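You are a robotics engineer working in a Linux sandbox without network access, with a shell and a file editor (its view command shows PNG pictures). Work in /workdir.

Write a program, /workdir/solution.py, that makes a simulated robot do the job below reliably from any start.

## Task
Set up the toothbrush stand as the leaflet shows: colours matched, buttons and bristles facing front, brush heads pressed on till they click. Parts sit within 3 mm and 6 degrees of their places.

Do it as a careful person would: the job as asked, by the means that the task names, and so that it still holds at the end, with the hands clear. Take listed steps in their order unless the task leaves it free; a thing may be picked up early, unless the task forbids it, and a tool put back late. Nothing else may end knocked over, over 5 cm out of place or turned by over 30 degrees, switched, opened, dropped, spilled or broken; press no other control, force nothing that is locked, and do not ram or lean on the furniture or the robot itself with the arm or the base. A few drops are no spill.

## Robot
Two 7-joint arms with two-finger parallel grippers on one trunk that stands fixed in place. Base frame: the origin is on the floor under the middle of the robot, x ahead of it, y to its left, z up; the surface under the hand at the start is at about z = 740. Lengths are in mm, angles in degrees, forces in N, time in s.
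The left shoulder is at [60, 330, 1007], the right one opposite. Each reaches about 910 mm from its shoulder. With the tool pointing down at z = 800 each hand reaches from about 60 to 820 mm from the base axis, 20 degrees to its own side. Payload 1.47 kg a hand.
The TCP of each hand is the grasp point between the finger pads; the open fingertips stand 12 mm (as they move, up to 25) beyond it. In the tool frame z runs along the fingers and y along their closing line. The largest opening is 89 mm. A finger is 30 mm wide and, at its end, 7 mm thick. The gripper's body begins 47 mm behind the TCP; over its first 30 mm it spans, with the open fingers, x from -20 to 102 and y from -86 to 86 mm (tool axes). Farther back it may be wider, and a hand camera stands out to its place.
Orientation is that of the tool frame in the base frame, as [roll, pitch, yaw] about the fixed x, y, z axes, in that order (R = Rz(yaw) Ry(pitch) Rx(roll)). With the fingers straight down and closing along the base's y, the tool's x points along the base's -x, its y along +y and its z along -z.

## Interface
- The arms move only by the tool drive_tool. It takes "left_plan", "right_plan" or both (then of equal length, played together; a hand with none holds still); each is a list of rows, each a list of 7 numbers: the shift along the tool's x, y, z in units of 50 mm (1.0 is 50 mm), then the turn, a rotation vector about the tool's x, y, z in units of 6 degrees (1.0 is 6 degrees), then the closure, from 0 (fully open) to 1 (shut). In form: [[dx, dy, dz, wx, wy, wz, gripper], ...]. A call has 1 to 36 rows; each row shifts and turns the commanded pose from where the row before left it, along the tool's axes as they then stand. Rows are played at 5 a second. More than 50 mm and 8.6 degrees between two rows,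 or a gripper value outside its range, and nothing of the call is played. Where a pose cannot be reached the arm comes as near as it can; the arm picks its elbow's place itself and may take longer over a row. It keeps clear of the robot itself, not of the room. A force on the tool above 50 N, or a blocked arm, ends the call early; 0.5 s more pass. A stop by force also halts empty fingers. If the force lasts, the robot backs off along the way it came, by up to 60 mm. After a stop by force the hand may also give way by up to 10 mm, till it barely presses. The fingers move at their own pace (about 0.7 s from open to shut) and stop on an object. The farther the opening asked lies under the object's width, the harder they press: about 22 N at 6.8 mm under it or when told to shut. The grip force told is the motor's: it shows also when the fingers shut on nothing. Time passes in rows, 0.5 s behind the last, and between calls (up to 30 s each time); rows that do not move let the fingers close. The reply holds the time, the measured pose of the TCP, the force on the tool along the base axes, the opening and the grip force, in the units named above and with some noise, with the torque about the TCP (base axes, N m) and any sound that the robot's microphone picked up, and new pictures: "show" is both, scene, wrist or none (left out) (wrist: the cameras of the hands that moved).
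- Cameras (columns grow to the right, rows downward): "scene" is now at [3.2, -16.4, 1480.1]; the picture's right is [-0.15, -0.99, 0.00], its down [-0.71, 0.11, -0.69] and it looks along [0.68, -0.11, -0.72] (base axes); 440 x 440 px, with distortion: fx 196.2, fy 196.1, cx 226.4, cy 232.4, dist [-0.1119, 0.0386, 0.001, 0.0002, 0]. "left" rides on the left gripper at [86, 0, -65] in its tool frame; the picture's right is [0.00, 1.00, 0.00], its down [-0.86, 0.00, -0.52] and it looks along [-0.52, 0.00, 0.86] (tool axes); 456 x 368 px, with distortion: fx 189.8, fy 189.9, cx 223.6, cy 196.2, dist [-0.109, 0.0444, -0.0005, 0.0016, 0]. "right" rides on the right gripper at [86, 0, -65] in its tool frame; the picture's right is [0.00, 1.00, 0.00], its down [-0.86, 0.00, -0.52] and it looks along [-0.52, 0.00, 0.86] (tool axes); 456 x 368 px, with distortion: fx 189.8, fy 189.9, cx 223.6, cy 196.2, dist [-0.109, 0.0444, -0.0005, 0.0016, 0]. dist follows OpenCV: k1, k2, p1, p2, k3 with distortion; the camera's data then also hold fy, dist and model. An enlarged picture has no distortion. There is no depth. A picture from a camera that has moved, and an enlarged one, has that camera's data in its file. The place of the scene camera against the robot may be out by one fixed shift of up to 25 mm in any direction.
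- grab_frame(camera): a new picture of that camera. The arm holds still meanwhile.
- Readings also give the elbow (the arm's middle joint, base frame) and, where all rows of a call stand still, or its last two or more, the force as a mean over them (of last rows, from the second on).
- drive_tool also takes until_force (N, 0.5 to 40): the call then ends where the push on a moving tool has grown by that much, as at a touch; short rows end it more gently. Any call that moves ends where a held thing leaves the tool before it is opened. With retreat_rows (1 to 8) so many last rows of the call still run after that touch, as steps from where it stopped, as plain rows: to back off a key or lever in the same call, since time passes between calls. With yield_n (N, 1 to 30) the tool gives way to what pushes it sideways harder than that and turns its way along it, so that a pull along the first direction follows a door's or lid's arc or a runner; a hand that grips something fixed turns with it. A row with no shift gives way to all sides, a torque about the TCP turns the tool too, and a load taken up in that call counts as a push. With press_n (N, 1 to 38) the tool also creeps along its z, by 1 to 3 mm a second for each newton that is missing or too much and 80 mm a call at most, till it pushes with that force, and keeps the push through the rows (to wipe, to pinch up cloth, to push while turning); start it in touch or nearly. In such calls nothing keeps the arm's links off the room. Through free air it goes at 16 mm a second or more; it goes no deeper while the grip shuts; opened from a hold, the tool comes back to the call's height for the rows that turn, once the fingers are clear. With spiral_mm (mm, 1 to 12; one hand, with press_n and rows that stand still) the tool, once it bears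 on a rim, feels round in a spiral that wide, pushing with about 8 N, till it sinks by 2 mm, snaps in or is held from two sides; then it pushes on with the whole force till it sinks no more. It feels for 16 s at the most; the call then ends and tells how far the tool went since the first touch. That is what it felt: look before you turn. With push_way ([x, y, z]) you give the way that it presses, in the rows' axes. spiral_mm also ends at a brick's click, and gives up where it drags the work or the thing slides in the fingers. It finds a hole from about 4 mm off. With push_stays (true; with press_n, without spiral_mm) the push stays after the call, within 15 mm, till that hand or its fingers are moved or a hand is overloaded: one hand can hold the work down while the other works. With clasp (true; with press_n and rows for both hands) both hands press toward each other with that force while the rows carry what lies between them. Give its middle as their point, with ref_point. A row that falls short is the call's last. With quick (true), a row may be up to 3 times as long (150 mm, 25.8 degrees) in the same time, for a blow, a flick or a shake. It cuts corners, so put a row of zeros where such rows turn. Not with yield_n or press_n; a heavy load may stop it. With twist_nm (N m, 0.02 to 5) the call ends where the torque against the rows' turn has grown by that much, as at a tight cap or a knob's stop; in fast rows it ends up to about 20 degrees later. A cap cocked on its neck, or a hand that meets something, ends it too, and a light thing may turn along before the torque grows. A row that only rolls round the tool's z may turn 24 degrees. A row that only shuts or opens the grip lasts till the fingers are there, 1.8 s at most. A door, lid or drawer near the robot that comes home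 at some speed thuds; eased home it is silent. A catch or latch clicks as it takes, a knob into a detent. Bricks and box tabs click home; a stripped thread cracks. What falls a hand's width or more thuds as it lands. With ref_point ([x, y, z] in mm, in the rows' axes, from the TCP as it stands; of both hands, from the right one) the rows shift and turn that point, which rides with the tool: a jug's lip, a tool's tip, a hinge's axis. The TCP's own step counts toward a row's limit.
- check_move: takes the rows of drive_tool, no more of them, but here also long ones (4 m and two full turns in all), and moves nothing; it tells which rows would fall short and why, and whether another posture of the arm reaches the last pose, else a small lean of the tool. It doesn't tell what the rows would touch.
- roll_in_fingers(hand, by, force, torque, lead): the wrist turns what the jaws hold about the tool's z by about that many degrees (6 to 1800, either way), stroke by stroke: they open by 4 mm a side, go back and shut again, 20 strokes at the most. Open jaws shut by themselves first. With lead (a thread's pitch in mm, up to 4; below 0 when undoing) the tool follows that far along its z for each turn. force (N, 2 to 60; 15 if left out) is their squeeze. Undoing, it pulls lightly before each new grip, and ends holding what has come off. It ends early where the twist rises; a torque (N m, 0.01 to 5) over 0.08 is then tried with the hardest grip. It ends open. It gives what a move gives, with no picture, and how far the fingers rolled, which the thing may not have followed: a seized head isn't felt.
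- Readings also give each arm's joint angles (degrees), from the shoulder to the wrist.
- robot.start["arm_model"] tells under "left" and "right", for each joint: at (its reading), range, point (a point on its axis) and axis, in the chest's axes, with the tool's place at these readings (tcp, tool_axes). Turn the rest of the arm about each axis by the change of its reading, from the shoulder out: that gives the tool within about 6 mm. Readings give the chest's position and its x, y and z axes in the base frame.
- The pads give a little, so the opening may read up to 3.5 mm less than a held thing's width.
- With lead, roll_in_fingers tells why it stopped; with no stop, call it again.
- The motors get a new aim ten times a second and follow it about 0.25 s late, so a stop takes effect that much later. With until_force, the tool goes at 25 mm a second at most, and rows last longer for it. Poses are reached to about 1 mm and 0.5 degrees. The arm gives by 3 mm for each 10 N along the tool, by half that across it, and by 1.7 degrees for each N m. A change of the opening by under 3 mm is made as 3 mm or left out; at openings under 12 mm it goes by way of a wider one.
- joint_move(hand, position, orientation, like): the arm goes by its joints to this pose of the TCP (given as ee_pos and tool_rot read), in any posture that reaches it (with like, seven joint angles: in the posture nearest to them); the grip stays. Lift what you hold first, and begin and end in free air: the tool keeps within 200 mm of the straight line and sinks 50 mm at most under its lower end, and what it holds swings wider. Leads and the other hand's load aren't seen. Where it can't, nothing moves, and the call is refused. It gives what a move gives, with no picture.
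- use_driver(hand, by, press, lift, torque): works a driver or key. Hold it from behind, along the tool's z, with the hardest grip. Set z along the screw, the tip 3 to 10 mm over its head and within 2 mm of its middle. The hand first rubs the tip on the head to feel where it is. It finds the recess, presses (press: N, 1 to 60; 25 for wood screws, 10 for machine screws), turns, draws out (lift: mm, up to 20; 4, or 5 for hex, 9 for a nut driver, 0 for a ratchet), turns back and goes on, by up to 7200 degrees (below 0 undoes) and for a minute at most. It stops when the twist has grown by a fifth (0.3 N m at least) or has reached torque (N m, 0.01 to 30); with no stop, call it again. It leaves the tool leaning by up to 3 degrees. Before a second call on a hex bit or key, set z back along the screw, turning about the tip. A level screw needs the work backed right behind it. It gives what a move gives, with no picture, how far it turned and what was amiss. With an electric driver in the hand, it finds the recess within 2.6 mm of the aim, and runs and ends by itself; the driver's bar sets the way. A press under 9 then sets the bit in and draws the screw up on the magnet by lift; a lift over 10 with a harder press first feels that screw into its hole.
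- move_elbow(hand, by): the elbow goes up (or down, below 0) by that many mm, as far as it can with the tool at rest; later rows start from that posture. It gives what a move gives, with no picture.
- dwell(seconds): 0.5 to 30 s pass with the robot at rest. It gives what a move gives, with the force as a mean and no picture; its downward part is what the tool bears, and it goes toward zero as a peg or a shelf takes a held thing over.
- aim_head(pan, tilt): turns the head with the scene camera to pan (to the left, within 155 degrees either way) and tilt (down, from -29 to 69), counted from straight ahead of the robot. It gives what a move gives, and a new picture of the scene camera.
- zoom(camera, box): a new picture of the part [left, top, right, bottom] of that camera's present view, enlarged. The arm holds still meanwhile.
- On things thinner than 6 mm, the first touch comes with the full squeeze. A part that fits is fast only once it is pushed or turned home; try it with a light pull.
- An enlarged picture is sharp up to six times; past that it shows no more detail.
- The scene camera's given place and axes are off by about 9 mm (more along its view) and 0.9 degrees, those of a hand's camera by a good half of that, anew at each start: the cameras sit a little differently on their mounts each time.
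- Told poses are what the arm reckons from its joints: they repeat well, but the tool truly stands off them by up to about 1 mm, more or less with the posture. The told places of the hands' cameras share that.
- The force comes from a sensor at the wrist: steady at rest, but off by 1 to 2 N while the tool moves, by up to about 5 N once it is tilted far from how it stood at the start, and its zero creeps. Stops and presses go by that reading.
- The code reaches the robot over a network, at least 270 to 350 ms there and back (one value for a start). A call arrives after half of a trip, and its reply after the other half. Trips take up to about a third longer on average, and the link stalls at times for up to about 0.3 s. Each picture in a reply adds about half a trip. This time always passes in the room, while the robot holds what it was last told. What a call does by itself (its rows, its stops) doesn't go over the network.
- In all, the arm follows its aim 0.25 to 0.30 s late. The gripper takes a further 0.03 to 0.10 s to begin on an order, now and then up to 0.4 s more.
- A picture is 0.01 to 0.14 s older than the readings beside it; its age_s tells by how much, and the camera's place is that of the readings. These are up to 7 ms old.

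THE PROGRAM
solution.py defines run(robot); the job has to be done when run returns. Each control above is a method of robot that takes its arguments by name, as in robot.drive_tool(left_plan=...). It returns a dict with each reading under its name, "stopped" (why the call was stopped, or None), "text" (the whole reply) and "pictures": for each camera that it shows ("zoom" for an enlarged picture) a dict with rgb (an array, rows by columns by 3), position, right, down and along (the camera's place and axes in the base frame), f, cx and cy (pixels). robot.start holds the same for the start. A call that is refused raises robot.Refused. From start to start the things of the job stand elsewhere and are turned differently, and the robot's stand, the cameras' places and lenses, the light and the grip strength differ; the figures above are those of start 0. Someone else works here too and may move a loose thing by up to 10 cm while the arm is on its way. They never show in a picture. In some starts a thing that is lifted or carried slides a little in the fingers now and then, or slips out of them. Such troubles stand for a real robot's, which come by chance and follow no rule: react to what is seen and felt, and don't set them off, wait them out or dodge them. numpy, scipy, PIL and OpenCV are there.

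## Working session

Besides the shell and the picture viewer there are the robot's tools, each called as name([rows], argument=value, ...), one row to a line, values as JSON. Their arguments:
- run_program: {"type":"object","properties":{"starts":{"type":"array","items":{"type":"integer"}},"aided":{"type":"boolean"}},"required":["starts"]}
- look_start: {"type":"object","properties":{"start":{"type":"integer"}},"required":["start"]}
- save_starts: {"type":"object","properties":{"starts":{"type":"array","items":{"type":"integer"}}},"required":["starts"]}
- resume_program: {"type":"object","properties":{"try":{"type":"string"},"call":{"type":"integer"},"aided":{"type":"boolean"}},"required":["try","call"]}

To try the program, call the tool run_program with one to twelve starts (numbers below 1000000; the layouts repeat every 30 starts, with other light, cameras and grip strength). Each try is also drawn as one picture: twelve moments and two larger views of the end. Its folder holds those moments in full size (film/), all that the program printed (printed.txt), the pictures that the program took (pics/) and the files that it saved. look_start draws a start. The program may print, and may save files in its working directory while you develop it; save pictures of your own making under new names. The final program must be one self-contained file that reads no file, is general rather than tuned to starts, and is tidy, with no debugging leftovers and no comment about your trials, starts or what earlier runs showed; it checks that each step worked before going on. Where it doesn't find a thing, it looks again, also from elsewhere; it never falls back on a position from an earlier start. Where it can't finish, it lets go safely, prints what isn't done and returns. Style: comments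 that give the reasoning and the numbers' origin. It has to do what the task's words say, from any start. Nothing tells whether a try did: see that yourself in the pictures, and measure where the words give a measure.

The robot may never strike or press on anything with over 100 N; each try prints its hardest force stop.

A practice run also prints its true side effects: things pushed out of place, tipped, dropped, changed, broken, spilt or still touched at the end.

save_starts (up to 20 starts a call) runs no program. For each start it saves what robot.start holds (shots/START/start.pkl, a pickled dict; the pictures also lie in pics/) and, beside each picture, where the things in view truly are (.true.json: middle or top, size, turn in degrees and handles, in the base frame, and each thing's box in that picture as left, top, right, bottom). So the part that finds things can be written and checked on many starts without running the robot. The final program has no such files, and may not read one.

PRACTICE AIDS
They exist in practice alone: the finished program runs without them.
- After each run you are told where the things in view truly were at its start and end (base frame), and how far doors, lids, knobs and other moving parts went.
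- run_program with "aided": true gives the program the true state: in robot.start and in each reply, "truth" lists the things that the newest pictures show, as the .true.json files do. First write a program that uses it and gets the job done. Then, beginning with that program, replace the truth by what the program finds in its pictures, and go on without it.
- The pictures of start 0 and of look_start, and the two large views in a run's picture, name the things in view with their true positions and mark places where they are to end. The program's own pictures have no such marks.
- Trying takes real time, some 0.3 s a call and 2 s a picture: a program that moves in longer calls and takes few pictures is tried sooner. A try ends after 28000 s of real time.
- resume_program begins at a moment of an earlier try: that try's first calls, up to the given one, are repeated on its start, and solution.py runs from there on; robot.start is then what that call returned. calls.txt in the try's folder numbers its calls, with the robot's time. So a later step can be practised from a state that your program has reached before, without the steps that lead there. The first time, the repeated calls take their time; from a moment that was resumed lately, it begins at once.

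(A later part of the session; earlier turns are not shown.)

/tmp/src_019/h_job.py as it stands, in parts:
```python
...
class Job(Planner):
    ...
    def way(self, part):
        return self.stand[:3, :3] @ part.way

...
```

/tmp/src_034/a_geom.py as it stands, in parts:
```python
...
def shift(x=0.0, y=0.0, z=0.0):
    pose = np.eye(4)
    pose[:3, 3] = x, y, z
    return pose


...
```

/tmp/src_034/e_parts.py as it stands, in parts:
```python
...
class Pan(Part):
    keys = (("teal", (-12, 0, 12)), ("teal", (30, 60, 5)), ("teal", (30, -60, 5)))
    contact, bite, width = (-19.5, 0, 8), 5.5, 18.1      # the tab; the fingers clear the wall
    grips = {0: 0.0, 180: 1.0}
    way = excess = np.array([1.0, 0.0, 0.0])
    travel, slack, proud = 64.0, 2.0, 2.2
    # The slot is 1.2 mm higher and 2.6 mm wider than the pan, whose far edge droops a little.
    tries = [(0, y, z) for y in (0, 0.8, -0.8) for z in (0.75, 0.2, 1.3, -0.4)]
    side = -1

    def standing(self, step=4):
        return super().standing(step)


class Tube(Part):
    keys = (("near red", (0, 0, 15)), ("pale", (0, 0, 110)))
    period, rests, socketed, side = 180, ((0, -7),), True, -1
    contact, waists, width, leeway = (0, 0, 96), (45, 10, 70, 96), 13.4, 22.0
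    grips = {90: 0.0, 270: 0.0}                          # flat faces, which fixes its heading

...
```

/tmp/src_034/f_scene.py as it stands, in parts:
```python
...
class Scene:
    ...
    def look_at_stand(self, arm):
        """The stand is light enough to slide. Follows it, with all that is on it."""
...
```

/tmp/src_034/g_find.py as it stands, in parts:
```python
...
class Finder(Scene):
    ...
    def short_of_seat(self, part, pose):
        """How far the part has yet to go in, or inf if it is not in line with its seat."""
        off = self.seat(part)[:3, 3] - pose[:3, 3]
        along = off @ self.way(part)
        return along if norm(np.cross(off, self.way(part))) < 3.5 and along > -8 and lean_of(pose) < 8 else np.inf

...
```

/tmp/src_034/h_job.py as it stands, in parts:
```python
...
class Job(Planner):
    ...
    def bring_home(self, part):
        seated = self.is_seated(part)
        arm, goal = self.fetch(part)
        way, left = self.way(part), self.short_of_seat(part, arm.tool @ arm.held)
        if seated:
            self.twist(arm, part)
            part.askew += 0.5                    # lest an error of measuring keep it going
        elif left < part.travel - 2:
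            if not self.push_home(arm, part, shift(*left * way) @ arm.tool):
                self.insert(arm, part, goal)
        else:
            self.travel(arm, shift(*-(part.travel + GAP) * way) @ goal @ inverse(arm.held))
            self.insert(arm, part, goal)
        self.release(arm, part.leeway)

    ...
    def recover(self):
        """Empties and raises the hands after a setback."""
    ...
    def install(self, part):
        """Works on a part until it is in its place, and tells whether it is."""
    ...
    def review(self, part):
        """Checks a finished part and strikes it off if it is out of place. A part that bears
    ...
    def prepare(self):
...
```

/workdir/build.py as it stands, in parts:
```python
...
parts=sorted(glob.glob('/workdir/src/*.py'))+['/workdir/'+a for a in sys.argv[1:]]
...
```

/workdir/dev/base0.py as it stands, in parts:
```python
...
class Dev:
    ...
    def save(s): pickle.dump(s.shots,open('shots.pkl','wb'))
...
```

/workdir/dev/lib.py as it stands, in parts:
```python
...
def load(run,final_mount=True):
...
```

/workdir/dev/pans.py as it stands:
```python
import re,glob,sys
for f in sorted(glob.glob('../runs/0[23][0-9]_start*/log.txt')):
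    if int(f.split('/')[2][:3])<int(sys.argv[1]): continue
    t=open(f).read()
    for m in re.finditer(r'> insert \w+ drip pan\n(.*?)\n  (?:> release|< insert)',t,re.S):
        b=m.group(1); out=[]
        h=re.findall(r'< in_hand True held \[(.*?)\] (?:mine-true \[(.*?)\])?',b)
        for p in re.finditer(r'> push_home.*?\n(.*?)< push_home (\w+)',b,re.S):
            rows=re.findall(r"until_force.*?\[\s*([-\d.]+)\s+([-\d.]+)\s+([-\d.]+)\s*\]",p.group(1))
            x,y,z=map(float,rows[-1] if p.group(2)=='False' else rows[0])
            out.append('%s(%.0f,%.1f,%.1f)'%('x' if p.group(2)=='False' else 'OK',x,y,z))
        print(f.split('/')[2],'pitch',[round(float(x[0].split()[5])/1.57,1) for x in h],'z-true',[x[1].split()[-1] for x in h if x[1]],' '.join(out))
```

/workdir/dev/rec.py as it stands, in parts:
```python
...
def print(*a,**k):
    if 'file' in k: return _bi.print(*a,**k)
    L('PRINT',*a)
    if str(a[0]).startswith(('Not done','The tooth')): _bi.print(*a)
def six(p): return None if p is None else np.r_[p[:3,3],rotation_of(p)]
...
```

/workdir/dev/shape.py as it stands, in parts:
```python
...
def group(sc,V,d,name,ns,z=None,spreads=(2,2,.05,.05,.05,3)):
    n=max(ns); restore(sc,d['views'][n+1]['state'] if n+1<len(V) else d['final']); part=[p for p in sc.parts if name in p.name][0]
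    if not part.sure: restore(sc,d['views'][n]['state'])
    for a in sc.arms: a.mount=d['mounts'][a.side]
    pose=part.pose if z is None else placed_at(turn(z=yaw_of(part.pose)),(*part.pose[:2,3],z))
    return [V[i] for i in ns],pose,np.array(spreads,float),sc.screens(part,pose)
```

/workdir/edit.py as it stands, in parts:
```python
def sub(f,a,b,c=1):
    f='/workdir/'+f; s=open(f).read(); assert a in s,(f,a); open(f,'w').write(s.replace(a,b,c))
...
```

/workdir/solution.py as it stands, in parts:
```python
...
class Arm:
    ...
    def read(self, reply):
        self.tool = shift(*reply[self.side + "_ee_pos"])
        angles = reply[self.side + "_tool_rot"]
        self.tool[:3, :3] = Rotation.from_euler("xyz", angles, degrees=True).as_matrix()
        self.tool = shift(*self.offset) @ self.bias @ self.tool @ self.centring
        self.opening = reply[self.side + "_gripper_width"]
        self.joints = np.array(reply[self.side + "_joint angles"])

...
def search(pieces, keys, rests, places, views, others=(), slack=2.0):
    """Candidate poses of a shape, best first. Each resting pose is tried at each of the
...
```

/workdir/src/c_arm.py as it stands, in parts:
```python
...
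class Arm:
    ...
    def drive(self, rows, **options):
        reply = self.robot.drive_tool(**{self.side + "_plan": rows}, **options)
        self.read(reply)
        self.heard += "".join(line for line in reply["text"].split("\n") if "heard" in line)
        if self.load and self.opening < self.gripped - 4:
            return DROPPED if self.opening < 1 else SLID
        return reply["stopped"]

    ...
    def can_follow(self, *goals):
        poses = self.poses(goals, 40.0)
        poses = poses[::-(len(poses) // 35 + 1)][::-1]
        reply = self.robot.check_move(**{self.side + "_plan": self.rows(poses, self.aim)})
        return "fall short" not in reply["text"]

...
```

```bash
cd /workdir && grep -n "def at_home" -B22 -A32 solution.py; grep -n "def check" -A30 solution.py | sed -n 1,90p; grep -n "def look_at_stand" -A32 solution.py; grep -n "def seat" -A16 solution.py
```

```text
1240-        """What can hide the part in that pose."""
1241-        standing = part.socketed and lean_of(pose) < UPRIGHT and TABLE + 1.5 < pose[2, 3] < RIMS - 5
1242-        return self.others(part) + [SOCKETS] * int(standing)
1243-
1244-    def way(self, part):
1245-        return self.stand[:3, :3] @ part.way
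1246-
1247-    def short_of_seat(self, part, pose):
1248-        """How far the part has yet to go in, or inf if it is not in line with its seat."""
1249-        off = self.seat(part)[:3, 3] - pose[:3, 3]
1250-        along = off @ self.way(part)
1251-        return along if norm(np.cross(off, self.way(part))) < 3.5 and along > -8 and lean_of(pose) < 8 else np.inf
1252-
1253-    def has_entered(self, part, pose):
1254-        return self.short_of_seat(part, pose) < part.travel - 2
1255-
1256-    def is_seated(self, part):
1257-        return part.latched or (part.sure and self.short_of_seat(part, part.pose) < part.proud)
1258-
1259-    def heading_error(self, part, pose):
1260-        return wrap(yaw_of(pose) - yaw_of(self.stand), part.alike) if part.period else 0.0
1261-
1262:    def at_home(self, part):
1263-        return self.is_seated(part) and abs(self.heading_error(part, part.pose)) < part.askew
1264-
1265-    def measure(self, part, pose, views, reach=4.0, rise=2.0, tipped=False):
1266-        """Fits a part near a pose, with the freedom that its support leaves it."""
1267-        spin = 0.01 if not part.period else 4.0 if part.done else 10.0
1268-        pieces, about, seat = part.pieces, pose, self.seat(part)
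1269-        if lean_of(pose) > UPRIGHT:
1270-            spreads, about = (4, 4, rise, 6, 6, spin), placed_at(pose, carry(pose, part.middle))
1271-        elif lean_of(pose) > 5 or not self.has_entered(part, pose):  # on a level surface, or caught askew
1272-            spreads = (4, 4, rise, *[6 if tipped or lean_of(pose) > 1 else 0.05] * 2, spin)
1273-        elif isinstance(part, Pan):                                  # in its slot only the tab shows
1274-            pose = about = shift(*-self.short_of_seat(part, pose) * self.way(part)) @ seat
1275-            pieces, spreads = pieces[-1:], (4, 0.5, 0.3, 0.05, 0.05, 0.3)
1276-        else:                                                        # a seat keeps it upright
1277-            z = pose[2, 3] if pose[2, 3] > seat[2, 3] + part.proud and not part.latched else seat[2, 3]
1278-            pose = about = shift(*seat[:2, 3], z) @ turn(z=yaw_of(pose))
1279-            spreads = (*((1.5, 1.5, 0.2) if part.latched else (part.play, part.play, 3)), 0.2, 0.2, spin)
1280-        return fit(pieces, pose, views, spreads, reach, self.screens(part, pose), about)
1281-
1282-    def confirm(self, part, views, reach=4.0):
1283-        pose, found = self.measure(part, part.pose, views, reach)
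1284-        # In its seat a part is expected, and it borders on things of its own colour.
1285-        seen = found > (0.42 if self.has_entered(part, pose) else part.seen)
1286-        if seen:
1287-            part.pose, part.found = pose, found
1288-        part.sure = seen or part.latched
1289-        return part.sure
1290-
1291-    def seek(self, part, views, centre, radius, kind):
1292-        """Searches the views around a point for the part in one kind of resting pose. The freer
1293-        the kind, the more easily it fits by chance, so the more it must gain on an earlier find."""
1294-        slack, gain = {"standing": (2.0, 0.0), "fallen": (2.0, 0.05), "propped": (4.0, 0.12)}[kind]
1413:    def check(self, part):
1414-        """Looks at a part on the stand again, and from a second side if it seems out of place."""
1415-        before, views = part.pose, []
1416-        points = carry(before, part.pieces[-1].points if isinstance(part, Pan) else part.points)
1417-        arm = self.busy_arm()
1418-        for yaw in (0, 40 * arm.sign):
1419-            heading = yaw_of(self.stand) + part.shown + yaw
1420-            part.pose = before
1421-            views.append(self.observe(arm, points, 150 + part.height / 2, heading, slant=15, part=part))
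1422-            if self.confirm(part, views) and isinstance(part, Handle):
1423-                self.face(part, views)
1424-                self.confirm(part, views)
1425-            if self.at_home(part):
1426-                break
1427-
1428-    def all_in_place(self, arm, centre):
1429-        """Whether the loose parts around a point still stand where they were last seen."""
1430-        near = [part for part in self.placed() if not part.done and norm(part.pose[:2, 3] - centre[:2]) < 170]
1431-        view = arm.look(np.vstack([carry(part.pose, part.points) for part in near]), 8)
1432-        for part in near:
1433-            outline = Outline(part.pieces, part.pose, view, self.screens(part, part.pose))
1434-            if len(outline.points) > 0.6 * outline.whole and self.measure(part, part.pose, [view], 3.0)[1] < 0.4:
1435-                return False
1436-        return True
1437-
1438-    def survey_near(self, point, again=0):
1439-        self.survey(*np.clip(carry(inverse(self.stand), point)[:2], (-90, -480), (20, 480)), again)
1440-
1441-    def find(self, part):
1442-        """Surveys first where the part was last, then ever farther from there."""
1443-        areas = [(-10, 290), (-10, -290), (-70, 0), (-100, 480), (-100, -480), (170, 420), (170, -420)]
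--
1848:    def check_hold(stopped):
1849-        """A move that feels for a touch may be stopped by it, but not by losing the part."""
1850-        if stopped and (DROPPED in stopped or SLID in stopped):
1851-            raise Setback(stopped)
1852-
1853-    def release(self, arm, leeway):
1854-        """Lets go, rises and looks whether the part has stayed as it was held."""
1855-        part = arm.load
1856-        part.pose, part.sure = arm.tool @ arm.held, True
1857-        arm.load = None
1858-        arm.grip(arm.opening + leeway)
1859-        top = carry(part.pose, part.points)[:, 2].max()
1860-        rise = top + 18 - self.lowest(finger_pieces(arm.opening), arm.tool)
1861-        self.follow(arm, [shift(z=rise) @ arm.aim], step=15)
1862-        view = self.look_at_stand(arm) if isinstance(part, Pan) else arm.look(carry(part.pose, part.points), 14)
1863-        if not self.confirm(part, [view]):
1864-            part.upset = True
1865-            raise Setback("it did not stay")
1866-
1867-    def set_down(self, arm, goal):
1868-        """Carries the held part to a resting pose on the table and lowers it till it bears,
1869-        which may be sooner or later than expected if it has slid or swung."""
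1870-        part = arm.load
1871-        self.travel(arm, shift(z=GAP + arm.sag) @ goal @ inverse(arm.held))
1872-        self.in_hand(arm, arm.look(carry(arm.tool @ arm.held, part.points), 12))
1873-        tool = goal @ inverse(arm.held)
1874-        bottom = shift(z=TABLE - 3 - self.lowest(finger_pieces(arm.opening), tool)) @ tool
1875-        self.check_hold(arm.move(shift(z=8) @ tool, step=4, until_force=4)
1876-                        or arm.move(bottom, step=1.0, until_force=2.5))
1877-        arm.held = inverse(arm.tool) @ placed_at(goal, (*(arm.tool @ arm.held)[:2, 3], goal[2, 3]))
1878-        self.release(arm, 16)
1175:    def look_at_stand(self, arm):
1176-        """The stand is light enough to slide. Follows it, with all that is on it."""
1177-        for lost in (False, True):
1178-            if lost:
1179-                self.follow(arm, [placed_at(arm.aim, (*arm.aim[:2, 3], 1100))])
1180-                self.move_stand(self.find_stand(arm))
1181-            view = self.observe(arm, carry(self.stand, STAND_BODY.points), 240, 10 * arm.sign, slant=30)
1182-            others = [(part.pieces, part.pose) for part in self.placed() if not isinstance(part, Pan)]
1183-            stand, found = fit(self.top, self.stand, [view], (12, 12, 0.01, 0.01, 0.01, 3), 12, others)
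1184-            if found > 0.5:
1185-                self.move_stand(stand)
1186-                return view
1187-        raise Setback("the stand is not clear in the picture")
1188-
1189-    def move_stand(self, stand):
1190-        for part in self.parts:
1191-            if part.done:
1192-                part.pose = stand @ inverse(self.stand) @ part.pose
1193-        self.stand, self.stand_sure = stand, True
1194-
1195-    def calibrate(self, arm, first):
1196-        """Fits the camera's mount and the stand's place together. Opposite headings tell a
1197-        shifted camera from a shifted stand, two distances tell a tilted camera from a
1198-        shifted one, and a sideways move tells a rolled camera from a turned stand."""
1199-        corners = carry(self.stand, self.top[0].points)
1200-        middle = corners.mean(0)
1201-        views = []
1202-        for distance, yaw, aside in ((290, 180, 0), (190, 180, 0), (280, 15, 150), (280, 15, -40), (170, 15, 0)):
1203-            point = middle + [0, aside * arm.sign, 0]
1204-            self.travel(arm, self.view_of(arm, point, distance, yaw * arm.sign))
1205-            views.append(arm.look(corners, 8))
1206-            white = np.median(sample(views[-1].rgb, views[-1].pixels(carry(self.stand, PLAIN_SPOTS))), axis=0)
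1207-            arm.white = arm.white * (white / white.mean()) ** (1 / len(views))       # a running mean
1342:    def seat(self, part, stand=None):
1343-        """The part's place: on its host where that stands now, or else on the stand."""
1344-        stand = self.stand if stand is None else stand
1345-        if part.host is None or not part.host.done:
1346-            return stand @ part.home
1347-        return self.bedded(part.host) @ inverse(part.host.home) @ part.home
1348-
1349-    def survey(self, x, y, again=0):
1350-        """Looks at the table around a point of the stand's frame from three sides, other
1351-        ones each time it is asked again, and brings the loose parts' places up to date."""
1352-        centre = carry(self.stand, (x, y, 0))
1353-        arm = self.arms[int(centre[1] > 0)]
1354-        corners = [centre + (i * 140, j * 140, z - STAND_TOP) for i in (-1, 1) for j in (-1, 1) for z in (TABLE, 790)]
1355-        views = [self.observe(arm, corners, 330, (yaw + 45 * again) * arm.sign, margin=0)
1356-                 for yaw in (20, 110, 200)]
1357-        self.take_stock(views, centre)
1358-
```

```bash
cd /workdir && export OMP_NUM_THREADS=1 && sed -n 38,100p runs/035_start76/calls.txt | tr '\n' ';' | sed 's/drive_tool/d/g;s/check_move/c/g'; echo; ls runs/035_start76/pics/*.png | head -40 | xargs -n1 basename | tr '\n' ' '; echo; cat runs/035_start76/pics/566_zoom.json; echo; grep -h -E "at_home (True|False)" -B1 runs/03[123]_start*/log.txt | grep -A1 "at_home drip pan" | grep "< at_home" | awk '{print $3,$7,$8}' | sort -k2 -n | head -5; cat dev/show.py | head -30; for r in 031_start46 032_start106; do grep -n "install drip pan" -A75 runs/$r/log.txt | grep -E "push_home|until|confirm|at_home|look_at_stand" | cut -c1-200; done
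```

```text
38 90.2 s zoom;39 97.9 s d;40 98.3 s c;41 103.4 s d;42 103.8 s zoom;43 104.5 s c;44 106.5 s d;45 106.9 s zoom;46 107.5 s c;47 114.1 s d;48 114.5 s zoom;49 115.1 s c;50 117.4 s d;51 117.8 s zoom;52 118.4 s c;53 120.3 s d;54 120.6 s zoom;55 123.3 s d;56 123.7 s zoom;57 124.3 s c;58 127.4 s d;59 127.8 s zoom;60 128.4 s c;61 132.1 s d;62 132.4 s zoom;63 133.0 s c;64 136.8 s d;65 137.2 s zoom;66 142.9 s c;67 149.6 s d;68 150.0 s zoom;69 152.6 s c;70 152.9 s c;71 159.7 s d;72 160.1 s zoom;73 160.7 s c;74 162.8 s d;75 163.1 s zoom;76 163.8 s c;77 165.0 s d;78 167.3 s d;79 168.8 s d;80 169.3 s c;81 174.2 s d;82 174.6 s zoom;83 176.1 s d;84 177.2 s d;85 178.3 s d;86 181.5 s d;87 183.3 s d;88 184.8 s d;89 185.2 s zoom;90 186.5 s d;91 187.7 s d;92 188.8 s d;93 192.3 s d;94 194.0 s d;95 195.6 s d;96 196.8 s d;97 197.9 s d;98 199.0 s d;99 202.4 s d;100 205.0 s d;
000_left.png 000_right.png 000_scene.png 008_zoom.png 014_zoom.png 017_zoom.png 021_zoom.png 024_zoom.png 028_zoom.png 030_zoom.png 034_zoom.png 037_zoom.png 044_zoom.png 049_zoom.png 055_zoom.png 058_zoom.png 062_zoom.png 065_zoom.png 069_zoom.png 071_zoom.png 075_zoom.png 078_zoom.png 082_zoom.png 086_zoom.png 091_zoom.png 094_zoom.png 102_zoom.png 110_zoom.png 140_zoom.png 154_zoom.png 159_zoom.png 162_zoom.png 170_zoom.png 177_zoom.png 182_zoom.png 185_zoom.png 192_zoom.png 200_zoom.png 204_zoom.png 208_zoom.png 
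{"position": [435.6, 33.5, 1096.3], "right": [-0.0163, 0.9999, -0.0038], "down": [0.6915, 0.0141, 0.7222], "along": [0.7221, 0.0091, -0.6917], "f": 1115.8, "cx": 225.7, "cy": 451.7, "age_s": 0.029}
False -305.97 -1.45
False -288.22 -7.27
False -285.52 -6.77
False -283.72 -1.17
False -283.27 -2.4
from lib import *
a=sys.argv; show(a[1],[int(x) for x in a[2].split(',')],int(a[3]) if len(a)>3 else 2,int(a[4]) if len(a)>4 else 700,{'0':False,'1':True,'2':'after'}[a[5] if len(a)>5 else '1'])
98-  > at_home drip pan
99-  < at_home False off seat [ -96.1  -296.06   -1.29   -0.     -0.      2.41] | off home [ -96.1  -296.06   -1.29   -0.     -0.      2.41] 
109-    > confirm drip pan
111-    < confirm True pose [ 402.31 -331.96  744.32   -0.      0.      2.54] yaw 2.5 f0.95 mine-true [ 2.29 -1.07  0.32] dyaw 0.5 tilt 0 
117-    # 76 t 166.2 drive r 7 {'until_force': 4} [ 380.1 -332.7  771.6] F [ 0.  -0.1  0. ] w 32.0  
132-    > push_home right drip pan
133-      # 84 t 185.0 drive r 36 {'until_force': 4.0} [444.4 -34.7 774.5] F [ 0.2  0.  -0.5] w 17.9  
134-      # 85 t 192.1 drive r 31 {'until_force': 4.0} [474.9 -35.2 775. ] F [-0.3 -0.2 -0.7] w 17.9  
135-    < push_home True  
139-    > look_at_stand right
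142-    < look_at_stand v24 [526.73 -35.42 781.     0.     0.01   0.08] 
143-    > confirm drip pan
145-    < confirm True pose [496.44 -35.53 746.27  -0.     0.01   0.06] yaw 0.1 f0.76 mine-true [ 1.44 -0.51  0.27] dyaw 0.1 tilt 0 
146-  > at_home drip pan
147-  < at_home True off seat [-0.29 -0.06 -0.03 -0.   -0.   -0.02] | off home [-0.29 -0.06 -0.03 -0.   -0.   -0.02] 
150-  > at_home paste tube
151-  < at_home False off seat [ -21.88 -294.74  -18.37   -0.      0.      1.96] | off home [ -21.88 -294.74  -18.37   -0.      0.      1.96] 
164-    > confirm paste tube
166-    < confirm True pose [ 568.97 -244.02  746.36    0.      0.01    3.03] yaw 3.0 f0.93 mine-true [ 0.98 -0.02  2.86] dyaw 1.0 tilt 0 
172-    # 102 t 223.4 drive r 13 {'until_force': 4} [ 567.1 -244.5  856. ] F [ 0.  -0.2  0.2] w 35.2  
98-  > at_home drip pan
99-  < at_home False off seat [ -96.35 -295.6    -7.53    0.     -0.      2.45] | off home [ -96.35 -295.6    -7.53    0.     -0.      2.45] 
109-    > confirm drip pan
111-    < confirm True pose [ 399.78 -331.15  740.01   -0.     -0.      2.33] yaw 2.3 f0.87 mine-true [-0.24 -0.33 -3.99] dyaw 0.3 tilt 0 
117-    # 76 t 159.3 drive r 5 {'until_force': 4} [ 380.5 -332.8  771.6] F [0.  0.5 0.1] w 31.7  
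132-    > push_home right drip pan
133-      # 84 t 178.4 drive r 36 {'until_force': 4.0} [446.4 -34.5 774.5] F [-0.3  0.3 -0.2] w 18.0  
134-      # 85 t 185.5 drive r 31 {'until_force': 4.0} [475.9 -34.5 773.9] F [-2.7  0.6 -0.4] w 18.0  
135-    < push_home True  
139-    > look_at_stand right
142-    < look_at_stand v24 [524.67 -33.56 781.    -0.    -0.    -0.03] 
143-    > confirm drip pan
145-    < confirm True pose [494.81 -33.21 746.21  -0.01  -0.    -0.11] yaw -0.1 f0.93 mine-true [-1.19  1.75  0.21] dyaw -0.1 tilt 0 
146-  > at_home drip pan
147-  < at_home True off seat [ 0.14  0.33 -0.09 -0.   -0.   -0.07] | off home [ 0.14  0.33 -0.09 -0.   -0.   -0.07] 
150-  > at_home paste tube
151-  < at_home False off seat [ -20.75 -294.92  -17.58    0.01    0.      1.85] | off home [ -20.75 -294.92  -17.58    0.01    0.      1.85] 
164-    > confirm paste tube
166-    < confirm True pose [ 567.82 -242.91  746.11    0.      0.      3.72] yaw 3.7 f0.90 mine-true [-0.18  1.09  2.61] dyaw 1.7 tilt 0 
172-    # 102 t 217.1 drive r 14 {'until_force': 4} [ 568.1 -244.6  856.3] F [0.1 0.5 0.2] w 35.3  
```

```bash
cd /workdir && export OMP_NUM_THREADS=1 && sed -n 80,150p runs/035_start76/calls.txt | tr '\n' ';' | sed 's/drive_tool/d/g;s/check_move/c/g'; echo; python3 - <<'E'
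from PIL import Image, ImageDraw
import json
ns=['086','091','094','102','110','140','154','159']
W=480
im=Image.new('RGB',(W*4,W*2))
for i,n in enumerate(ns):
    p=Image.open(f'runs/035_start76/pics/{n}_zoom.png').convert('RGB'); p.thumbnail((W,W)) if max(p.size)>W else None
    s=W/max(p.size); p=p.resize((int(p.width*s),int(p.height*s)))
    ImageDraw.Draw(p).text((4,4),n,fill=(255,255,0))
    im.paste(p,(i%4*W,i//4*W))
    print(n,json.load(open(f'runs/035_start76/pics/{n}_zoom.json'))['position'])
im.save('tmp/t.png')
E
cd dev; python3 pans.py 31 | cut -c1-220
```

```text
80 169.3 s c;81 174.2 s d;82 174.6 s zoom;83 176.1 s d;84 177.2 s d;85 178.3 s d;86 181.5 s d;87 183.3 s d;88 184.8 s d;89 185.2 s zoom;90 186.5 s d;91 187.7 s d;92 188.8 s d;93 192.3 s d;94 194.0 s d;95 195.6 s d;96 196.8 s d;97 197.9 s d;98 199.0 s d;99 202.4 s d;100 205.0 s d;101 206.9 s d;102 208.6 s d;103 209.7 s d;104 210.9 s d;105 212.0 s d;106 215.1 s d;107 216.5 s d;108 218.1 s d;109 219.2 s d;110 220.3 s d;111 221.5 s d;112 225.1 s d;113 226.8 s d;114 228.3 s d;115 228.7 s zoom;116 230.1 s d;117 231.2 s d;118 232.3 s d;119 240.4 s d;120 247.7 s d;121 249.2 s d;122 250.5 s d;123 255.5 s d;124 257.1 s joint_move;125 257.5 s c;126 262.7 s d;127 263.1 s zoom;128 263.8 s c;129 264.2 s c;130 269.1 s d;131 269.4 s zoom;132 270.1 s c;133 271.6 s d;134 272.0 s zoom;135 272.7 s c;136 273.8 s d;137 277.6 s d;138 279.3 s d;139 280.1 s c;140 285.8 s d;141 286.1 s zoom;142 287.6 s d;143 288.7 s d;144 289.9 s d;145 295.5 s d;146 297.0 s d;147 298.8 s d;148 299.1 s zoom;149 300.2 s c;150 300.6 s c;
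086 [517.9, -35.4, 1092.2]
091 [468.5, -328.2, 1009.7]
094 [468.1, -329.4, 865.7]
102 [487.1, -35.6, 838.2]
110 [487.1, -34.9, 839.6]
140 [486.8, -36.0, 840.5]
154 [383.2, -4.9, 920.8]
159 [564.7, -157.2, 1010.9]
031_start45 pitch [-0.3] z-true ['-0.'] OK(514,-34.9,774.9)
031_start46 pitch [-0.4] z-true ['0.45'] OK(444,-34.7,774.5)
031_start47 pitch [-0.2] z-true ['-0.33'] OK(397,64.7,774.5)
031_start48 pitch [0.1, -0.2] z-true ['0.08', '0.35'] x(315,-83.8,774.6) x(315,-84.0,772.7) OK(346,-84.6,774.8)
031_start49 pitch [-0.0] z-true ['0.18'] OK(397,-34.0,775.2)
031_start50 pitch [-0.1] z-true ['0.45'] OK(347,14.9,771.8)
031_start51 pitch [-0.1] z-true ['0.36'] OK(397,14.9,774.0)
031_start52 pitch [0.1, 1.1] z-true ['-1.33', '-0.24'] x(368,16.0,776.1) x(365,16.2,775.6) OK(399,14.8,777.1)
031_start53 pitch [-0.0, 0.2] z-true ['0.93', '0.33'] x(363,16.0,773.2) x(364,14.6,773.3) OK(395,14.9,774.6)
031_start54 pitch [-1.1, -1.1, -1.0] z-true ['0.45', '0.16', '0.4'] x(364,15.3,775.3) x(364,14.7,774.3) x(369,15.5,776.1) x(364,14.9,774.4) x(364,14.5,775.5) x(364,13.8,775.0) x(369,14.8,776.0) x(364,13.8,774.0) OK(397,1
032_start100 pitch [-7.8] z-true ['0.03'] OK(444,-84.9,776.7)
032_start101 pitch [-0.2] z-true ['-0.06'] OK(346,64.4,774.4)
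032_start102 pitch [0.0] z-true ['0.33'] OK(397,14.2,775.3)
032_start103 pitch [-0.0] z-true ['0.01'] OK(448,-34.1,774.7)
032_start104 pitch [-0.0] z-true ['0.05'] OK(397,65.5,774.7)
032_start105 pitch [-7.6] z-true ['-0.06'] OK(544,-33.8,777.1)
032_start106 pitch [0.2] z-true ['0.81'] OK(446,-34.5,774.5)
032_start107 pitch [-0.0, -0.1] z-true ['0.02', '0.01'] x(371,64.6,775.9) x(373,65.5,776.4) OK(396,65.4,775.5)
032_start108 pitch [-0.0] z-true ['0.93'] OK(314,-85.5,775.4)
032_start109 pitch [-0.1] z-true ['0.22'] OK(397,-34.8,775.7)
032_start110 pitch [-0.2] z-true ['-0.57'] OK(336,14.2,776.2)
032_start111 pitch [0.2, -0.0] z-true ['-0.33', '-0.58'] x(372,14.9,775.5) x(370,15.7,776.0) OK(397,15.2,775.2)
033_start110 pitch [-0.1, -0.2] z-true ['-0.01', '-0.07'] x(314,14.1,773.4) OK(344,14.6,774.4)
033_start111 pitch [-0.2] z-true ['0.34'] OK(396,14.9,774.8)
033_start120 pitch [0.1] z-true ['0.53'] OK(496,-33.6,774.6)
033_start121 pitch [-0.9] z-true ['-0.'] OK(398,-34.9,775.4)
033_start122 pitch [0.0, 0.2] z-true ['-0.11', '-0.11'] x(372,-34.5,775.8) OK(370,-35.6,774.9)
033_start123 pitch [-0.3] z-true ['-0.12'] OK(346,114.3,777.3)
033_start124 pitch [-0.0] z-true ['0.52'] OK(348,-35.0,775.3)
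033_start125 pitch [0.0] z-true ['-0.32'] OK(446,65.0,775.8)
033_start126 pitch [-0.0] z-true ['-0.17'] OK(447,64.2,774.7)
033_start127 pitch [-0.2] z-true ['-0.14'] OK(397,115.3,775.5)
033_start128 pitch [-1.1] z-true ['0.15'] OK(397,16.1,776.7)
033_start129 pitch [0.3] z-true ['-0.02'] OK(397,15.5,774.8)
```

View /workdir/tmp/t.png

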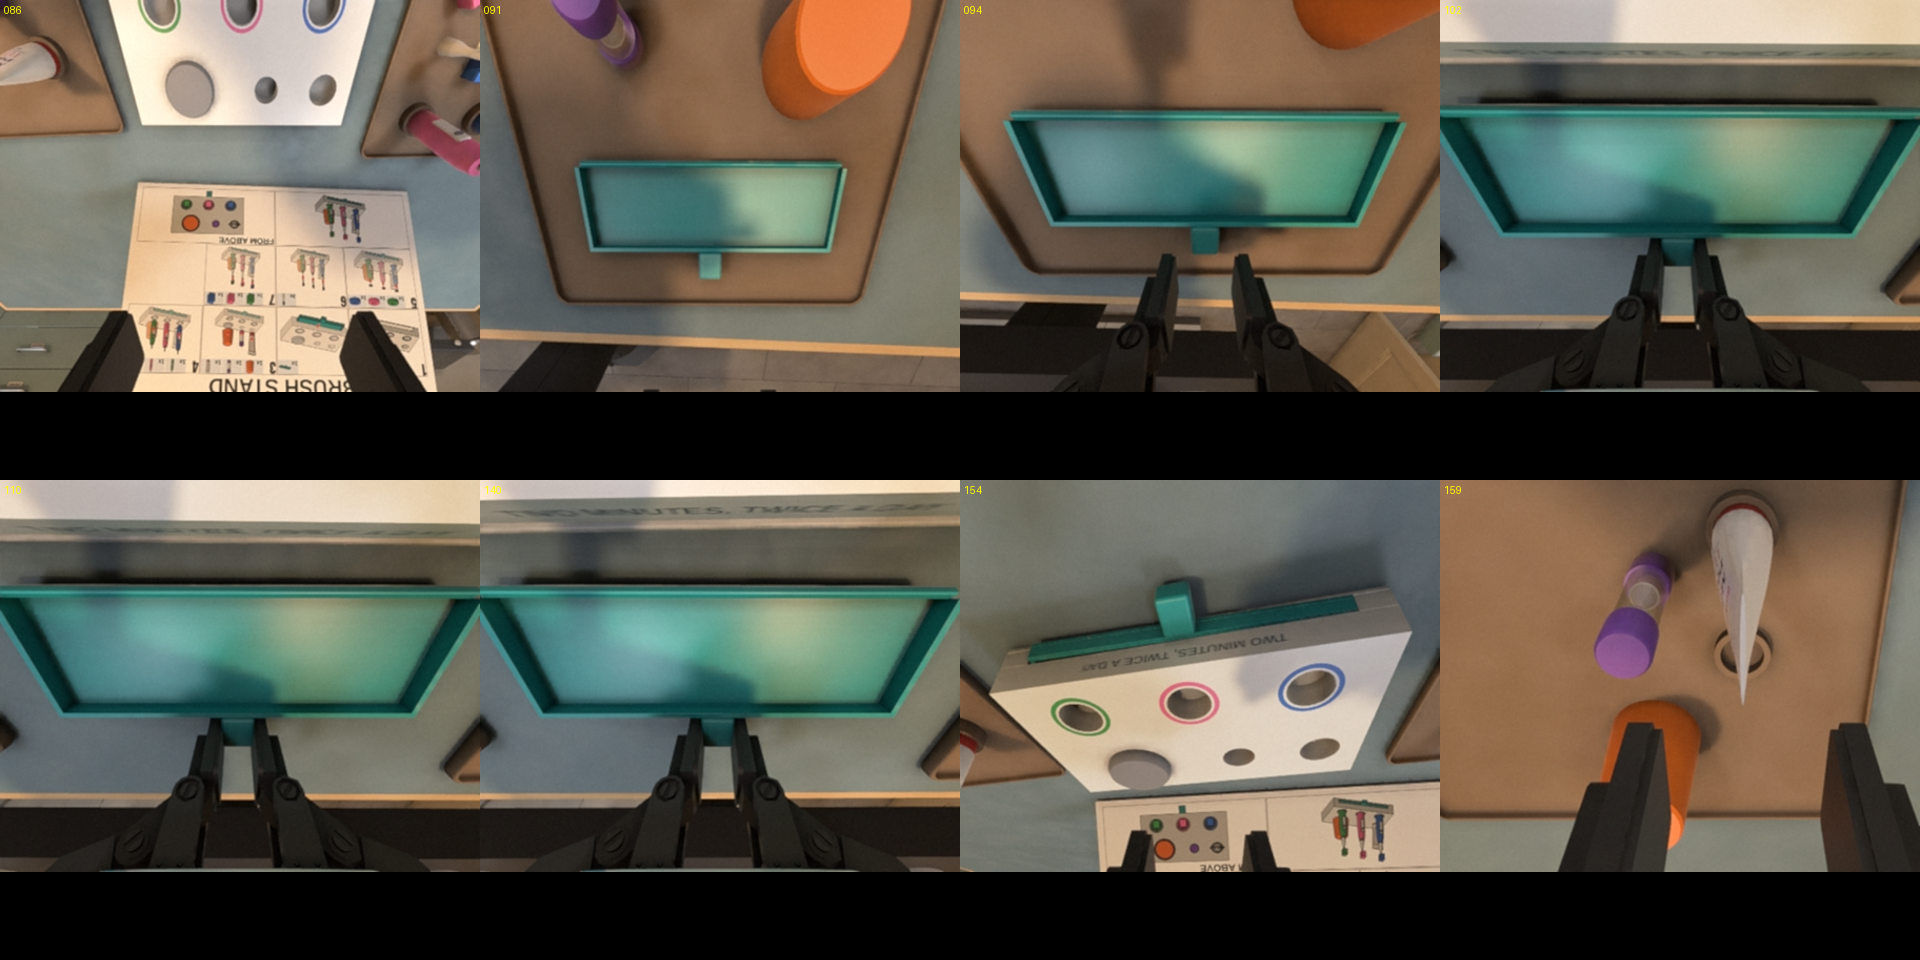

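```bash
cd /workdir && export OMP_NUM_THREADS=1 && python3 - <<'E'
import re,glob
for f in sorted(glob.glob('runs/03[123]_start*/log.txt')):
    L=open(f).read().split('\n'); out=[]
    for i,l in enumerate(L):
        if l.strip().startswith('> at_home drip pan'):
            m=re.search(r'< at_home (\w+) off seat \[\s*([-\d.e]+)\s+([-\d.e]+)',L[i+1])
            if m and abs(float(m.group(2)))<20 and abs(float(m.group(3)))<20: out.append('%s%.1f'%('' if m.group(1)=='True' else 'X',float(m.group(2))))
    st=re.findall(r'< look_at_stand v\d+ \[\s*([-\d.]+)',open(f).read())
    print(f.split('/')[1],out,st[:3])
E
grep -n "proud" solution.py; grep -n "def descend" -A52 solution.py
```

```text
031_start45 ['0.2', '-0.1', '-0.1'] ['624.74']
031_start46 ['-0.3', '0.5', '0.5'] ['526.73']
031_start47 ['0.0', '0.3', '0.3'] ['475.25']
031_start48 ['0.1', '0.1', '0.1'] ['424.89']
031_start49 ['0.1', '1.8', '1.8'] ['476.9']
031_start50 ['0.1', '0.0', '0.0'] ['426.85']
031_start51 ['0.1', '1.2', '1.2'] ['474.77']
031_start52 ['-0.2', '0.5', '0.5'] ['475.87']
031_start53 ['0.2', '0.2', '0.2'] ['478.33']
031_start54 ['0.0', '-0.1', '-0.1'] ['475.96']
032_start100 ['-0.1', '-0.1', '-0.1'] ['525.16']
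032_start101 ['-0.1', '0.5', '0.5'] ['425.51']
032_start102 ['0.2', '0.9', '0.9'] ['476.02']
032_start103 ['0.0', '1.3', '1.3'] ['527.54']
032_start104 ['0.1', '0.2', '0.2'] ['475.66']
032_start105 ['0.0', '-0.2', '-0.2'] ['626.11']
032_start106 ['0.1', '2.7', '2.7'] ['524.67']
032_start107 ['-0.0', '1.1', '1.1'] ['478.48']
032_start108 ['0.9', '2.3', '2.3'] ['424.78']
032_start109 ['0.0', '0.3', '0.3'] ['474.83']
032_start110 ['-0.4', '-0.5', '-0.5'] ['426.29']
032_start111 ['-0.1', '0.0', '0.0'] ['477.5', '475.88']
033_start110 ['-0.1', '0.3', '0.3'] ['425.81']
033_start111 ['0.1', '1.9', '1.9'] ['475.39']
033_start120 ['0.2', '-0.3', '-0.3'] ['577.94']
033_start121 ['2.3', '4.2', '4.2'] ['474.95']
033_start122 ['-0.1', '1.4', '1.4'] ['477.68']
033_start123 ['-0.1', '0.1', '0.1'] ['427.88']
033_start124 ['0.0', '0.4', '0.4'] ['425.17']
033_start125 ['-0.1', '0.8', '0.8'] ['526.74']
033_start126 ['-0.1', '-1.9', '-1.9'] ['525.34']
033_start127 ['0.0', '-0.3', '-0.3'] ['476.85']
033_start128 ['0.1', '-0.1', '-0.1'] ['475.43']
033_start129 ['-0.1', '-0.5', '-0.5', '-0.2', '-0.2', '0.3', '0.3'] ['474.64', '475.5']
726:    proud = 7.0          # seen to stand off by less than this, it is surely home
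824:    travel, slack, proud = 64.0, 2.0, 2.2
879:    travel, slack, proud, play = 9.0, 4.5, 5.0, 1.0
930:    travel, push, slack, proud = 24.0, 3.0, 3.8, 3.5
947:    travel, push, slack, proud = 19.0, 3.0, 2.5, 3.5
963:    travel, push, proud, play, askew = 21.5, 3.0, 4.0, 0.8, 5.5
1257:        return part.latched or (part.sure and self.short_of_seat(part, part.pose) < part.proud)
1277:            z = pose[2, 3] if pose[2, 3] > seat[2, 3] + part.proud and not part.latched else seat[2, 3]
1706:    def descend(self, arm, part, grasp):
1707-        """Lowers the fingers to the part, gently enough to stop at whatever is in their way."""
1708-        tool = part.pose @ grasp
1709-        part.failed.append((arm, tool))
1710-        if not arm.can_follow(tool, shift(z=60) @ tool):             # from the posture it now has
1711-            raise Setback("out of reach")
1712-        self.follow(arm, [placed_at(tool, (*tool[:2, 3], arm.aim[2, 3] - 5))])
1713-        if arm.move(tool, step=4, until_force=4) and arm.tool[2, 3] - tool[2, 3] > max(2.5, part.bite / 2):
1714-            part.upset = not part.latched
1715-            raise Setback("the fingers met something")
1716-
1717-    def pick(self, arm, part, grasp, width):
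1718-        self.descend(arm, part, grasp)
1719-        arm.grip(0)
1720-        # The pads give by up to 3.5 mm. Too wide, they have a rim between them as well.
1721-        if not -3.5 - width / 20 < arm.opening - width < 2.2 + width / 30:
1722-            part.upset = not part.latched
1723-            raise Setback("the fingers closed on something else")
1724-        part.failed.clear()
1725-        held = inverse(arm.tool) @ part.pose
1726-        arm.load, arm.held = part, shift(y=-carry(held, part.contact)[1]) @ held   # the fingers centre it
1727-        arm.taken, arm.gripped, arm.sag = arm.held, arm.opening, SAG
1728-        part.pose, part.sure = None, False
1729-
1730-    def in_hand(self, arm, view, jolted=False):
1731-        """Measures the held part again. One view hardly tells a slide from a swing; a
1732-        hanging part slides, never upward, and swings only if it has met something. Returns
1733-        False if it is nowhere near where it should be."""
1734-        part, taken = arm.load, view.tool @ arm.taken
1735-        about = placed_at(turn(z=yaw_of(view.tool)), carry(view.tool, (0, 0, finger_reach(arm.opening) - 8)))
1736-        swing = 3.0 if jolted or isinstance(part, Pan) else 0.3
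1737-        spreads = (1.0 if swing > 1 else 0.3, 0.2, 3, 0.3, swing, 2 if isinstance(part, Handle) else 0.2)
1738-        best, seen = 0.0, False
1739-        for slide, angle in ((0, 0), (5, 0), (10, 0), (16, 0), (2, 8), (2, -8), (10, 8), (10, -8)):
1740-            start = about @ shift(z=-slide) @ turn(y=angle) @ inverse(about) @ taken
1741-            wider = np.maximum(spreads, (0, 0, 0, 0, abs(angle) / 2, 0))
1742-            pose, found = fit(part.pieces, start, [view], wider, 3, self.others(), about)
1743-            seen |= found > 0.25
1744-            rise = (carry(pose, part.contact) - carry(taken, part.contact))[2]
1745-            # A large change needs better evidence than a small one.
1746-            gain = 0.3 if angle and swing < 1 else 0.15
1747-            if rise < 3 and found > (max(best + gain, 0.55) if slide else 0.35):
1748-                best, arm.held = found, inverse(view.tool) @ pose
1749-            if best > 0.75:
1750-                break
1751-        return seen
1752-
1753-    def aim_at_seat(self, arm, part, goal, jolted):
1754-        """Measures the held part and its place in one picture, so that the errors of arm and
1755-        camera drop out. Returns the tool's pose that puts the part in its place."""
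1756-        pose = arm.tool @ arm.held
1757-        lower = part.points[part.points[:, 2] < part.contact[2] + 10]
1758-        mouth = shift(*-part.travel * self.way(part)) @ goal
```

```bash
cd /workdir && export OMP_NUM_THREADS=1 && sed -n 708,765p solution.py && cat edit.py && grep -n "def \|^[A-Za-z_]" dev/rec.py | head -50
```

```text
    seen = 0.6           # the share of its outline that must fit for it to count as seen
    seen_fallen = 0.6    # the same where it may lie anyhow, so that more things resemble it
    period = 360         # the turn after which it looks the same; 0 for a round part
    alike = 360          # the turn after which it is in its place again
    askew = 4.5          # the largest error of heading that is let pass
    lookalikes = ()      # turns after which its outline is nearly the same
    rests = ()           # when it lies: (roll about its axis, rise of that axis) pairs
    contact = (0, 0, 0)  # where the fingers take it
    waists = ()          # how far up its axis they can take it otherwise, the best first
    bite = 10.0          # how far the fingertips reach past that point
    width = 0.0          # what the opening reads when it is held
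    leeway = 14.0        # how much wider the fingers open to go round it
    grips = {}           # the tool's headings relative to it, each with a cost
    way = -UP            # the direction in which it goes home, in the stand's frame
    travel = HOLE_DEPTH  # how far it goes from the first possible touch
    push = 4.0           # the force at which that move ends
    excess = -2.5 * UP   # how far past its place it is sent, so that it surely bears
    slack = 7.0          # stopped within this of its place, it is past the rim
    proud = 7.0          # seen to stand off by less than this, it is surely home
    play = 0.4           # how far it can shift sideways in its place
    # The offsets to aim at, one after the other, as long as it is stopped at the rim. Here x
    # is the way the camera looks, along which it measures least well.
    tries = [(0, 0, 0)] + [(side * x, side * y, 0)
                           for x, y in ((0.8, 0), (0, 0.8), (1.2, 1), (1.2, -1), (1.8, 0), (0, 1.6))
                           for side in (1, -1)]
    socketed = False     # on its tray, a socket may hide its foot
    shown = 0            # the heading from which a camera sees it best in its place
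    side = 1             # the side of the stand on which to look for it first

    def __init__(self, name, shape, home, base=None, host=None):
        self.name, self.shape = name, shape
        self.home = home         # in the stand's frame
        self.base = base         # the part that must be in place before it
        self.host = host         # the part that it goes over
        self.head = None         # the brush head on it
        self.hood = None         # the hood on it
        self.pose = None
        self.sure = False        # it was at that pose when last looked at
        self.found = 0.0         # the share of its outline that fitted then
        self.faced = False       # its heading is settled
        self.latched = False     # its catch has been heard
        self.done = False
        self.upset = False       # it may have fallen over
        self.hemmed = False      # it cannot be taken home from where it stands
        self.failed = []         # (arm, tool pose) of the grips that have failed since it was last held
        self.points = np.vstack([piece.points for piece in shape])
        self.cloud = np.vstack([piece.skin(4.0) for piece in shape])
        self.height = self.points[:, 2].max()
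        self.middle = (self.points.min(0) + self.points.max(0)) / 2

    @property
    def pieces(self):
        """The pieces whose outline is sought."""
        return self.shape

    def bases(self):
        """The parts that must be in place before it, from the lowest up."""
        return self.base.bases() + [self.base] if self.base else []
def sub(f,a,b,c=1):
    f='/workdir/'+f; s=open(f).read(); assert a in s,(f,a); open(f,'w').write(s.replace(a,b,c))
def between(f,a,b,new):
    f='/workdir/'+f; s=open(f).read(); i=s.index(a); j=s.index(b,i) if b else len(s); open(f,'w').write(s[:i]+new+s[j:])
1:import pickle as _pickle, time as _time, traceback as _tb, copy as _copy, re as _re
2:np.set_printoptions(suppress=True,linewidth=200,precision=2)
3:_VIEWS=[]; _STATES=[]; _LOG=open('log.txt','w'); _G=dict(n=0,depth=0,truth=[],t=0,job=None)
4:def L(*a): print('  '*_G['depth']+' '.join(str(x) for x in a),file=_LOG,flush=True)
5:import builtins as _bi
6:def print(*a,**k):
10:def six(p): return None if p is None else np.r_[p[:3,3],rotation_of(p)]
11:def _state():
14:_oldinit=View.__init__
15:def _init(self,picture,arm):
19:View.__init__=_init
20:def _save(**kw):
22:class _Proxy:
23:    def __init__(s,r): s.r=r; s.start=r.start; s.Refused=r.Refused
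24:    def __getattr__(s,name):
25:        def call(**kw):
41:_NAMES={'pan':'drip pan','tube':'paste tube','timer':'sand timer','beaker':'beaker','handle':'toothbrush handle','ring':'name ring','head':'brush head','hood':'bristle hood'}
42:def _true(part,pose):
49:def _fmt(x):
57:def _trace(name,args=True,after=None):
59:    def new(self,*a,**k):
69:def _pp(self,part,*a,**k):
71:def _rel(self,part,*a):
73:for _n,_a,_f in (('install',1,None),('find',1,None),('survey',1,None),('seek',0,_pp),('confirm',0,_pp),('approach',0,None),('pick',0,lambda s,arm,*a:'held %s'%six(arm.held)),
77:_oldfit=fit
78:def fit(*a,**k):
82:def _loud(name):
84:    def new(self,*a,**k):
89:_loud('aim_at_seat'); _loud('confirm')
90:_oldjob=Job.__init__
91:def _jinit(self,robot): _G['job']=self; _oldjob(self,_Proxy(robot))
92:Job.__init__=_jinit
93:_oldinstall=Job.install
94:def _install(self,part):
97:Job.install=_install
98:_oldsurvey=Job.survey
99:def _survey(self,*a):
103:Job.survey=_survey
104:def _verdict(robot):
121:_oldrun=globals().get('run')
122:def run(robot):
```

```bash
cd /workdir && export OMP_NUM_THREADS=1 && python3 - <<'E'
from edit import *
sub('src/e_parts.py',"""        self.done = False
        self.upset""","""        self.trips = 0           # how often it has been brought or pushed home
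        self.done = False
        self.upset""")
sub('src/e_parts.py',"travel, slack, proud = 64.0, 2.0, 2.2","travel, slack = 64.0, 2.0")
sub('src/e_parts.py',"""    side = -1

    def standing(self, step=4):
        return super().standing(step)
""","""    side = -1

    @property
    def proud(self):
        \"\"\"Just after a push it is seen in one picture with the stand, to within 0.4 mm; later
        looks are coarser. Pushing it again and again would only shift the stand.\"\"\"
        return 1.0 if self.trips < 3 and not self.done else 2.2

    def standing(self, step=4):
        return super().standing(step)
""")
sub('src/h_job.py',"""        way, left = self.way(part), self.short_of_seat(part, arm.tool @ arm.held)
        if seated:""","""        way, left = self.way(part), max(self.short_of_seat(part, arm.tool @ arm.held), 1.5)
        part.trips += 1
        if seated:""")
E
cat > dev/short.py <<'E'

# dev: the first push leaves the pan short; only the pan is installed
_oldpush=Job.push_home
def _push(self,arm,part,seated):
    if isinstance(part,Pan) and part.trips==1:
        seated=shift(*-3.0*self.way(part))@seated
    return _oldpush(self,arm,part,seated)
Job.push_home=_push
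def run(robot):
    job=Job(robot); job.prepare(); job.install(job.parts[0]); job.review(job.parts[0])
    L('RESULT',job.parts[0].done,job.parts[0].trips,six(job.stand)); job.recover(); job.look_at_stand(job.arms[0])
    L('TRUTH',[(x['name'],x.get('centre'),x.get('yaw')) for x in _G['truth'] if 'pan' in x['name'] or 'stand' in x['name']])
E
sed -n 104,135p dev/rec.py; python3 build.py dev/rec.py dev/short.py; diff -r /tmp/src_034 src
```

```text
def _verdict(robot):
    t=robot.grab_frame(camera='scene').get('truth')
    if not t: return
    T=[x for x in (t['things'] if isinstance(t,dict) else t) if 'centre' in x]; j=_G['job']
    W={'Pan':(-10,0,753),'Tube':(64,86,826),'Timer':(64,26,806),'Beaker':(64,-54,819),'Handle':(0,0,840),'Ring':(0,0,895.5),'Head':(-2,0,934),'Hood':(-4,0,960.5)}
    rows=[]
    for p in j.parts:
        k=type(p).__name__; w=np.array(W[k],float); w[1]+=HANDLE_HOLES.get(p.name.split()[0],0); w=carry(j.stand,w-(0,0,781))
        ts=[x for x in T if _NAMES[k.lower()] in x['name']]
        if not ts: rows.append((p,None,None)); continue
        x=min(ts,key=lambda x:norm(x['centre']-w)); rows.append((p,x['centre']-w,x))
    off=np.median([r[1] for r in rows if r[1] is not None and norm(r[1])<8] or [np.zeros(3)],0)*(1,1,0); bad=[]
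    for p,e,x in rows:
        if e is None: bad.append(p.name+' unseen'); continue
        yaw=wrap(x['yaw']+90-yaw_of(j.stand),p.alike) if p.period else 0
        if norm(e-off)>2.4 or abs(yaw)>4.5 or x['tilt']>4.5: bad.append('%s %s yaw %.0f tilt %s'%(p.name,np.round(e-off),yaw,x['tilt']))
    L('VERDICT','; '.join(bad) or 'OK')
_oldrun=globals().get('run')
def run(robot):
    try: _oldrun(robot)
    except Exception as e: _bi.print(repr(e)); L(_tb.format_exc())
    try: _verdict(robot)
    except Exception as e: L('verdict failed',repr(e))
    _save(); L('cpu',_time.process_time(),'t',_G['t'])
diff -r /tmp/src_034/e_parts.py src/e_parts.py
62a63
>         self.trips = 0           # how often it has been brought or pushed home
138c139
<     travel, slack, proud = 64.0, 2.0, 2.2
---
>     travel, slack = 64.0, 2.0
141a143,148
> 
>     @property
>     def proud(self):
>         """Just after a push it is seen in one picture with the stand, to within 0.4 mm; later
>         looks are coarser. Pushing it again and again would only shift the stand."""
>         return 1.0 if self.trips < 3 and not self.done else 2.2
diff -r /tmp/src_034/h_job.py src/h_job.py
467c467,468
<         way, left = self.way(part), self.short_of_seat(part, arm.tool @ arm.held)
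---
>         way, left = self.way(part), max(self.short_of_seat(part, arm.tool @ arm.held), 1.5)
>         part.trips += 1
```

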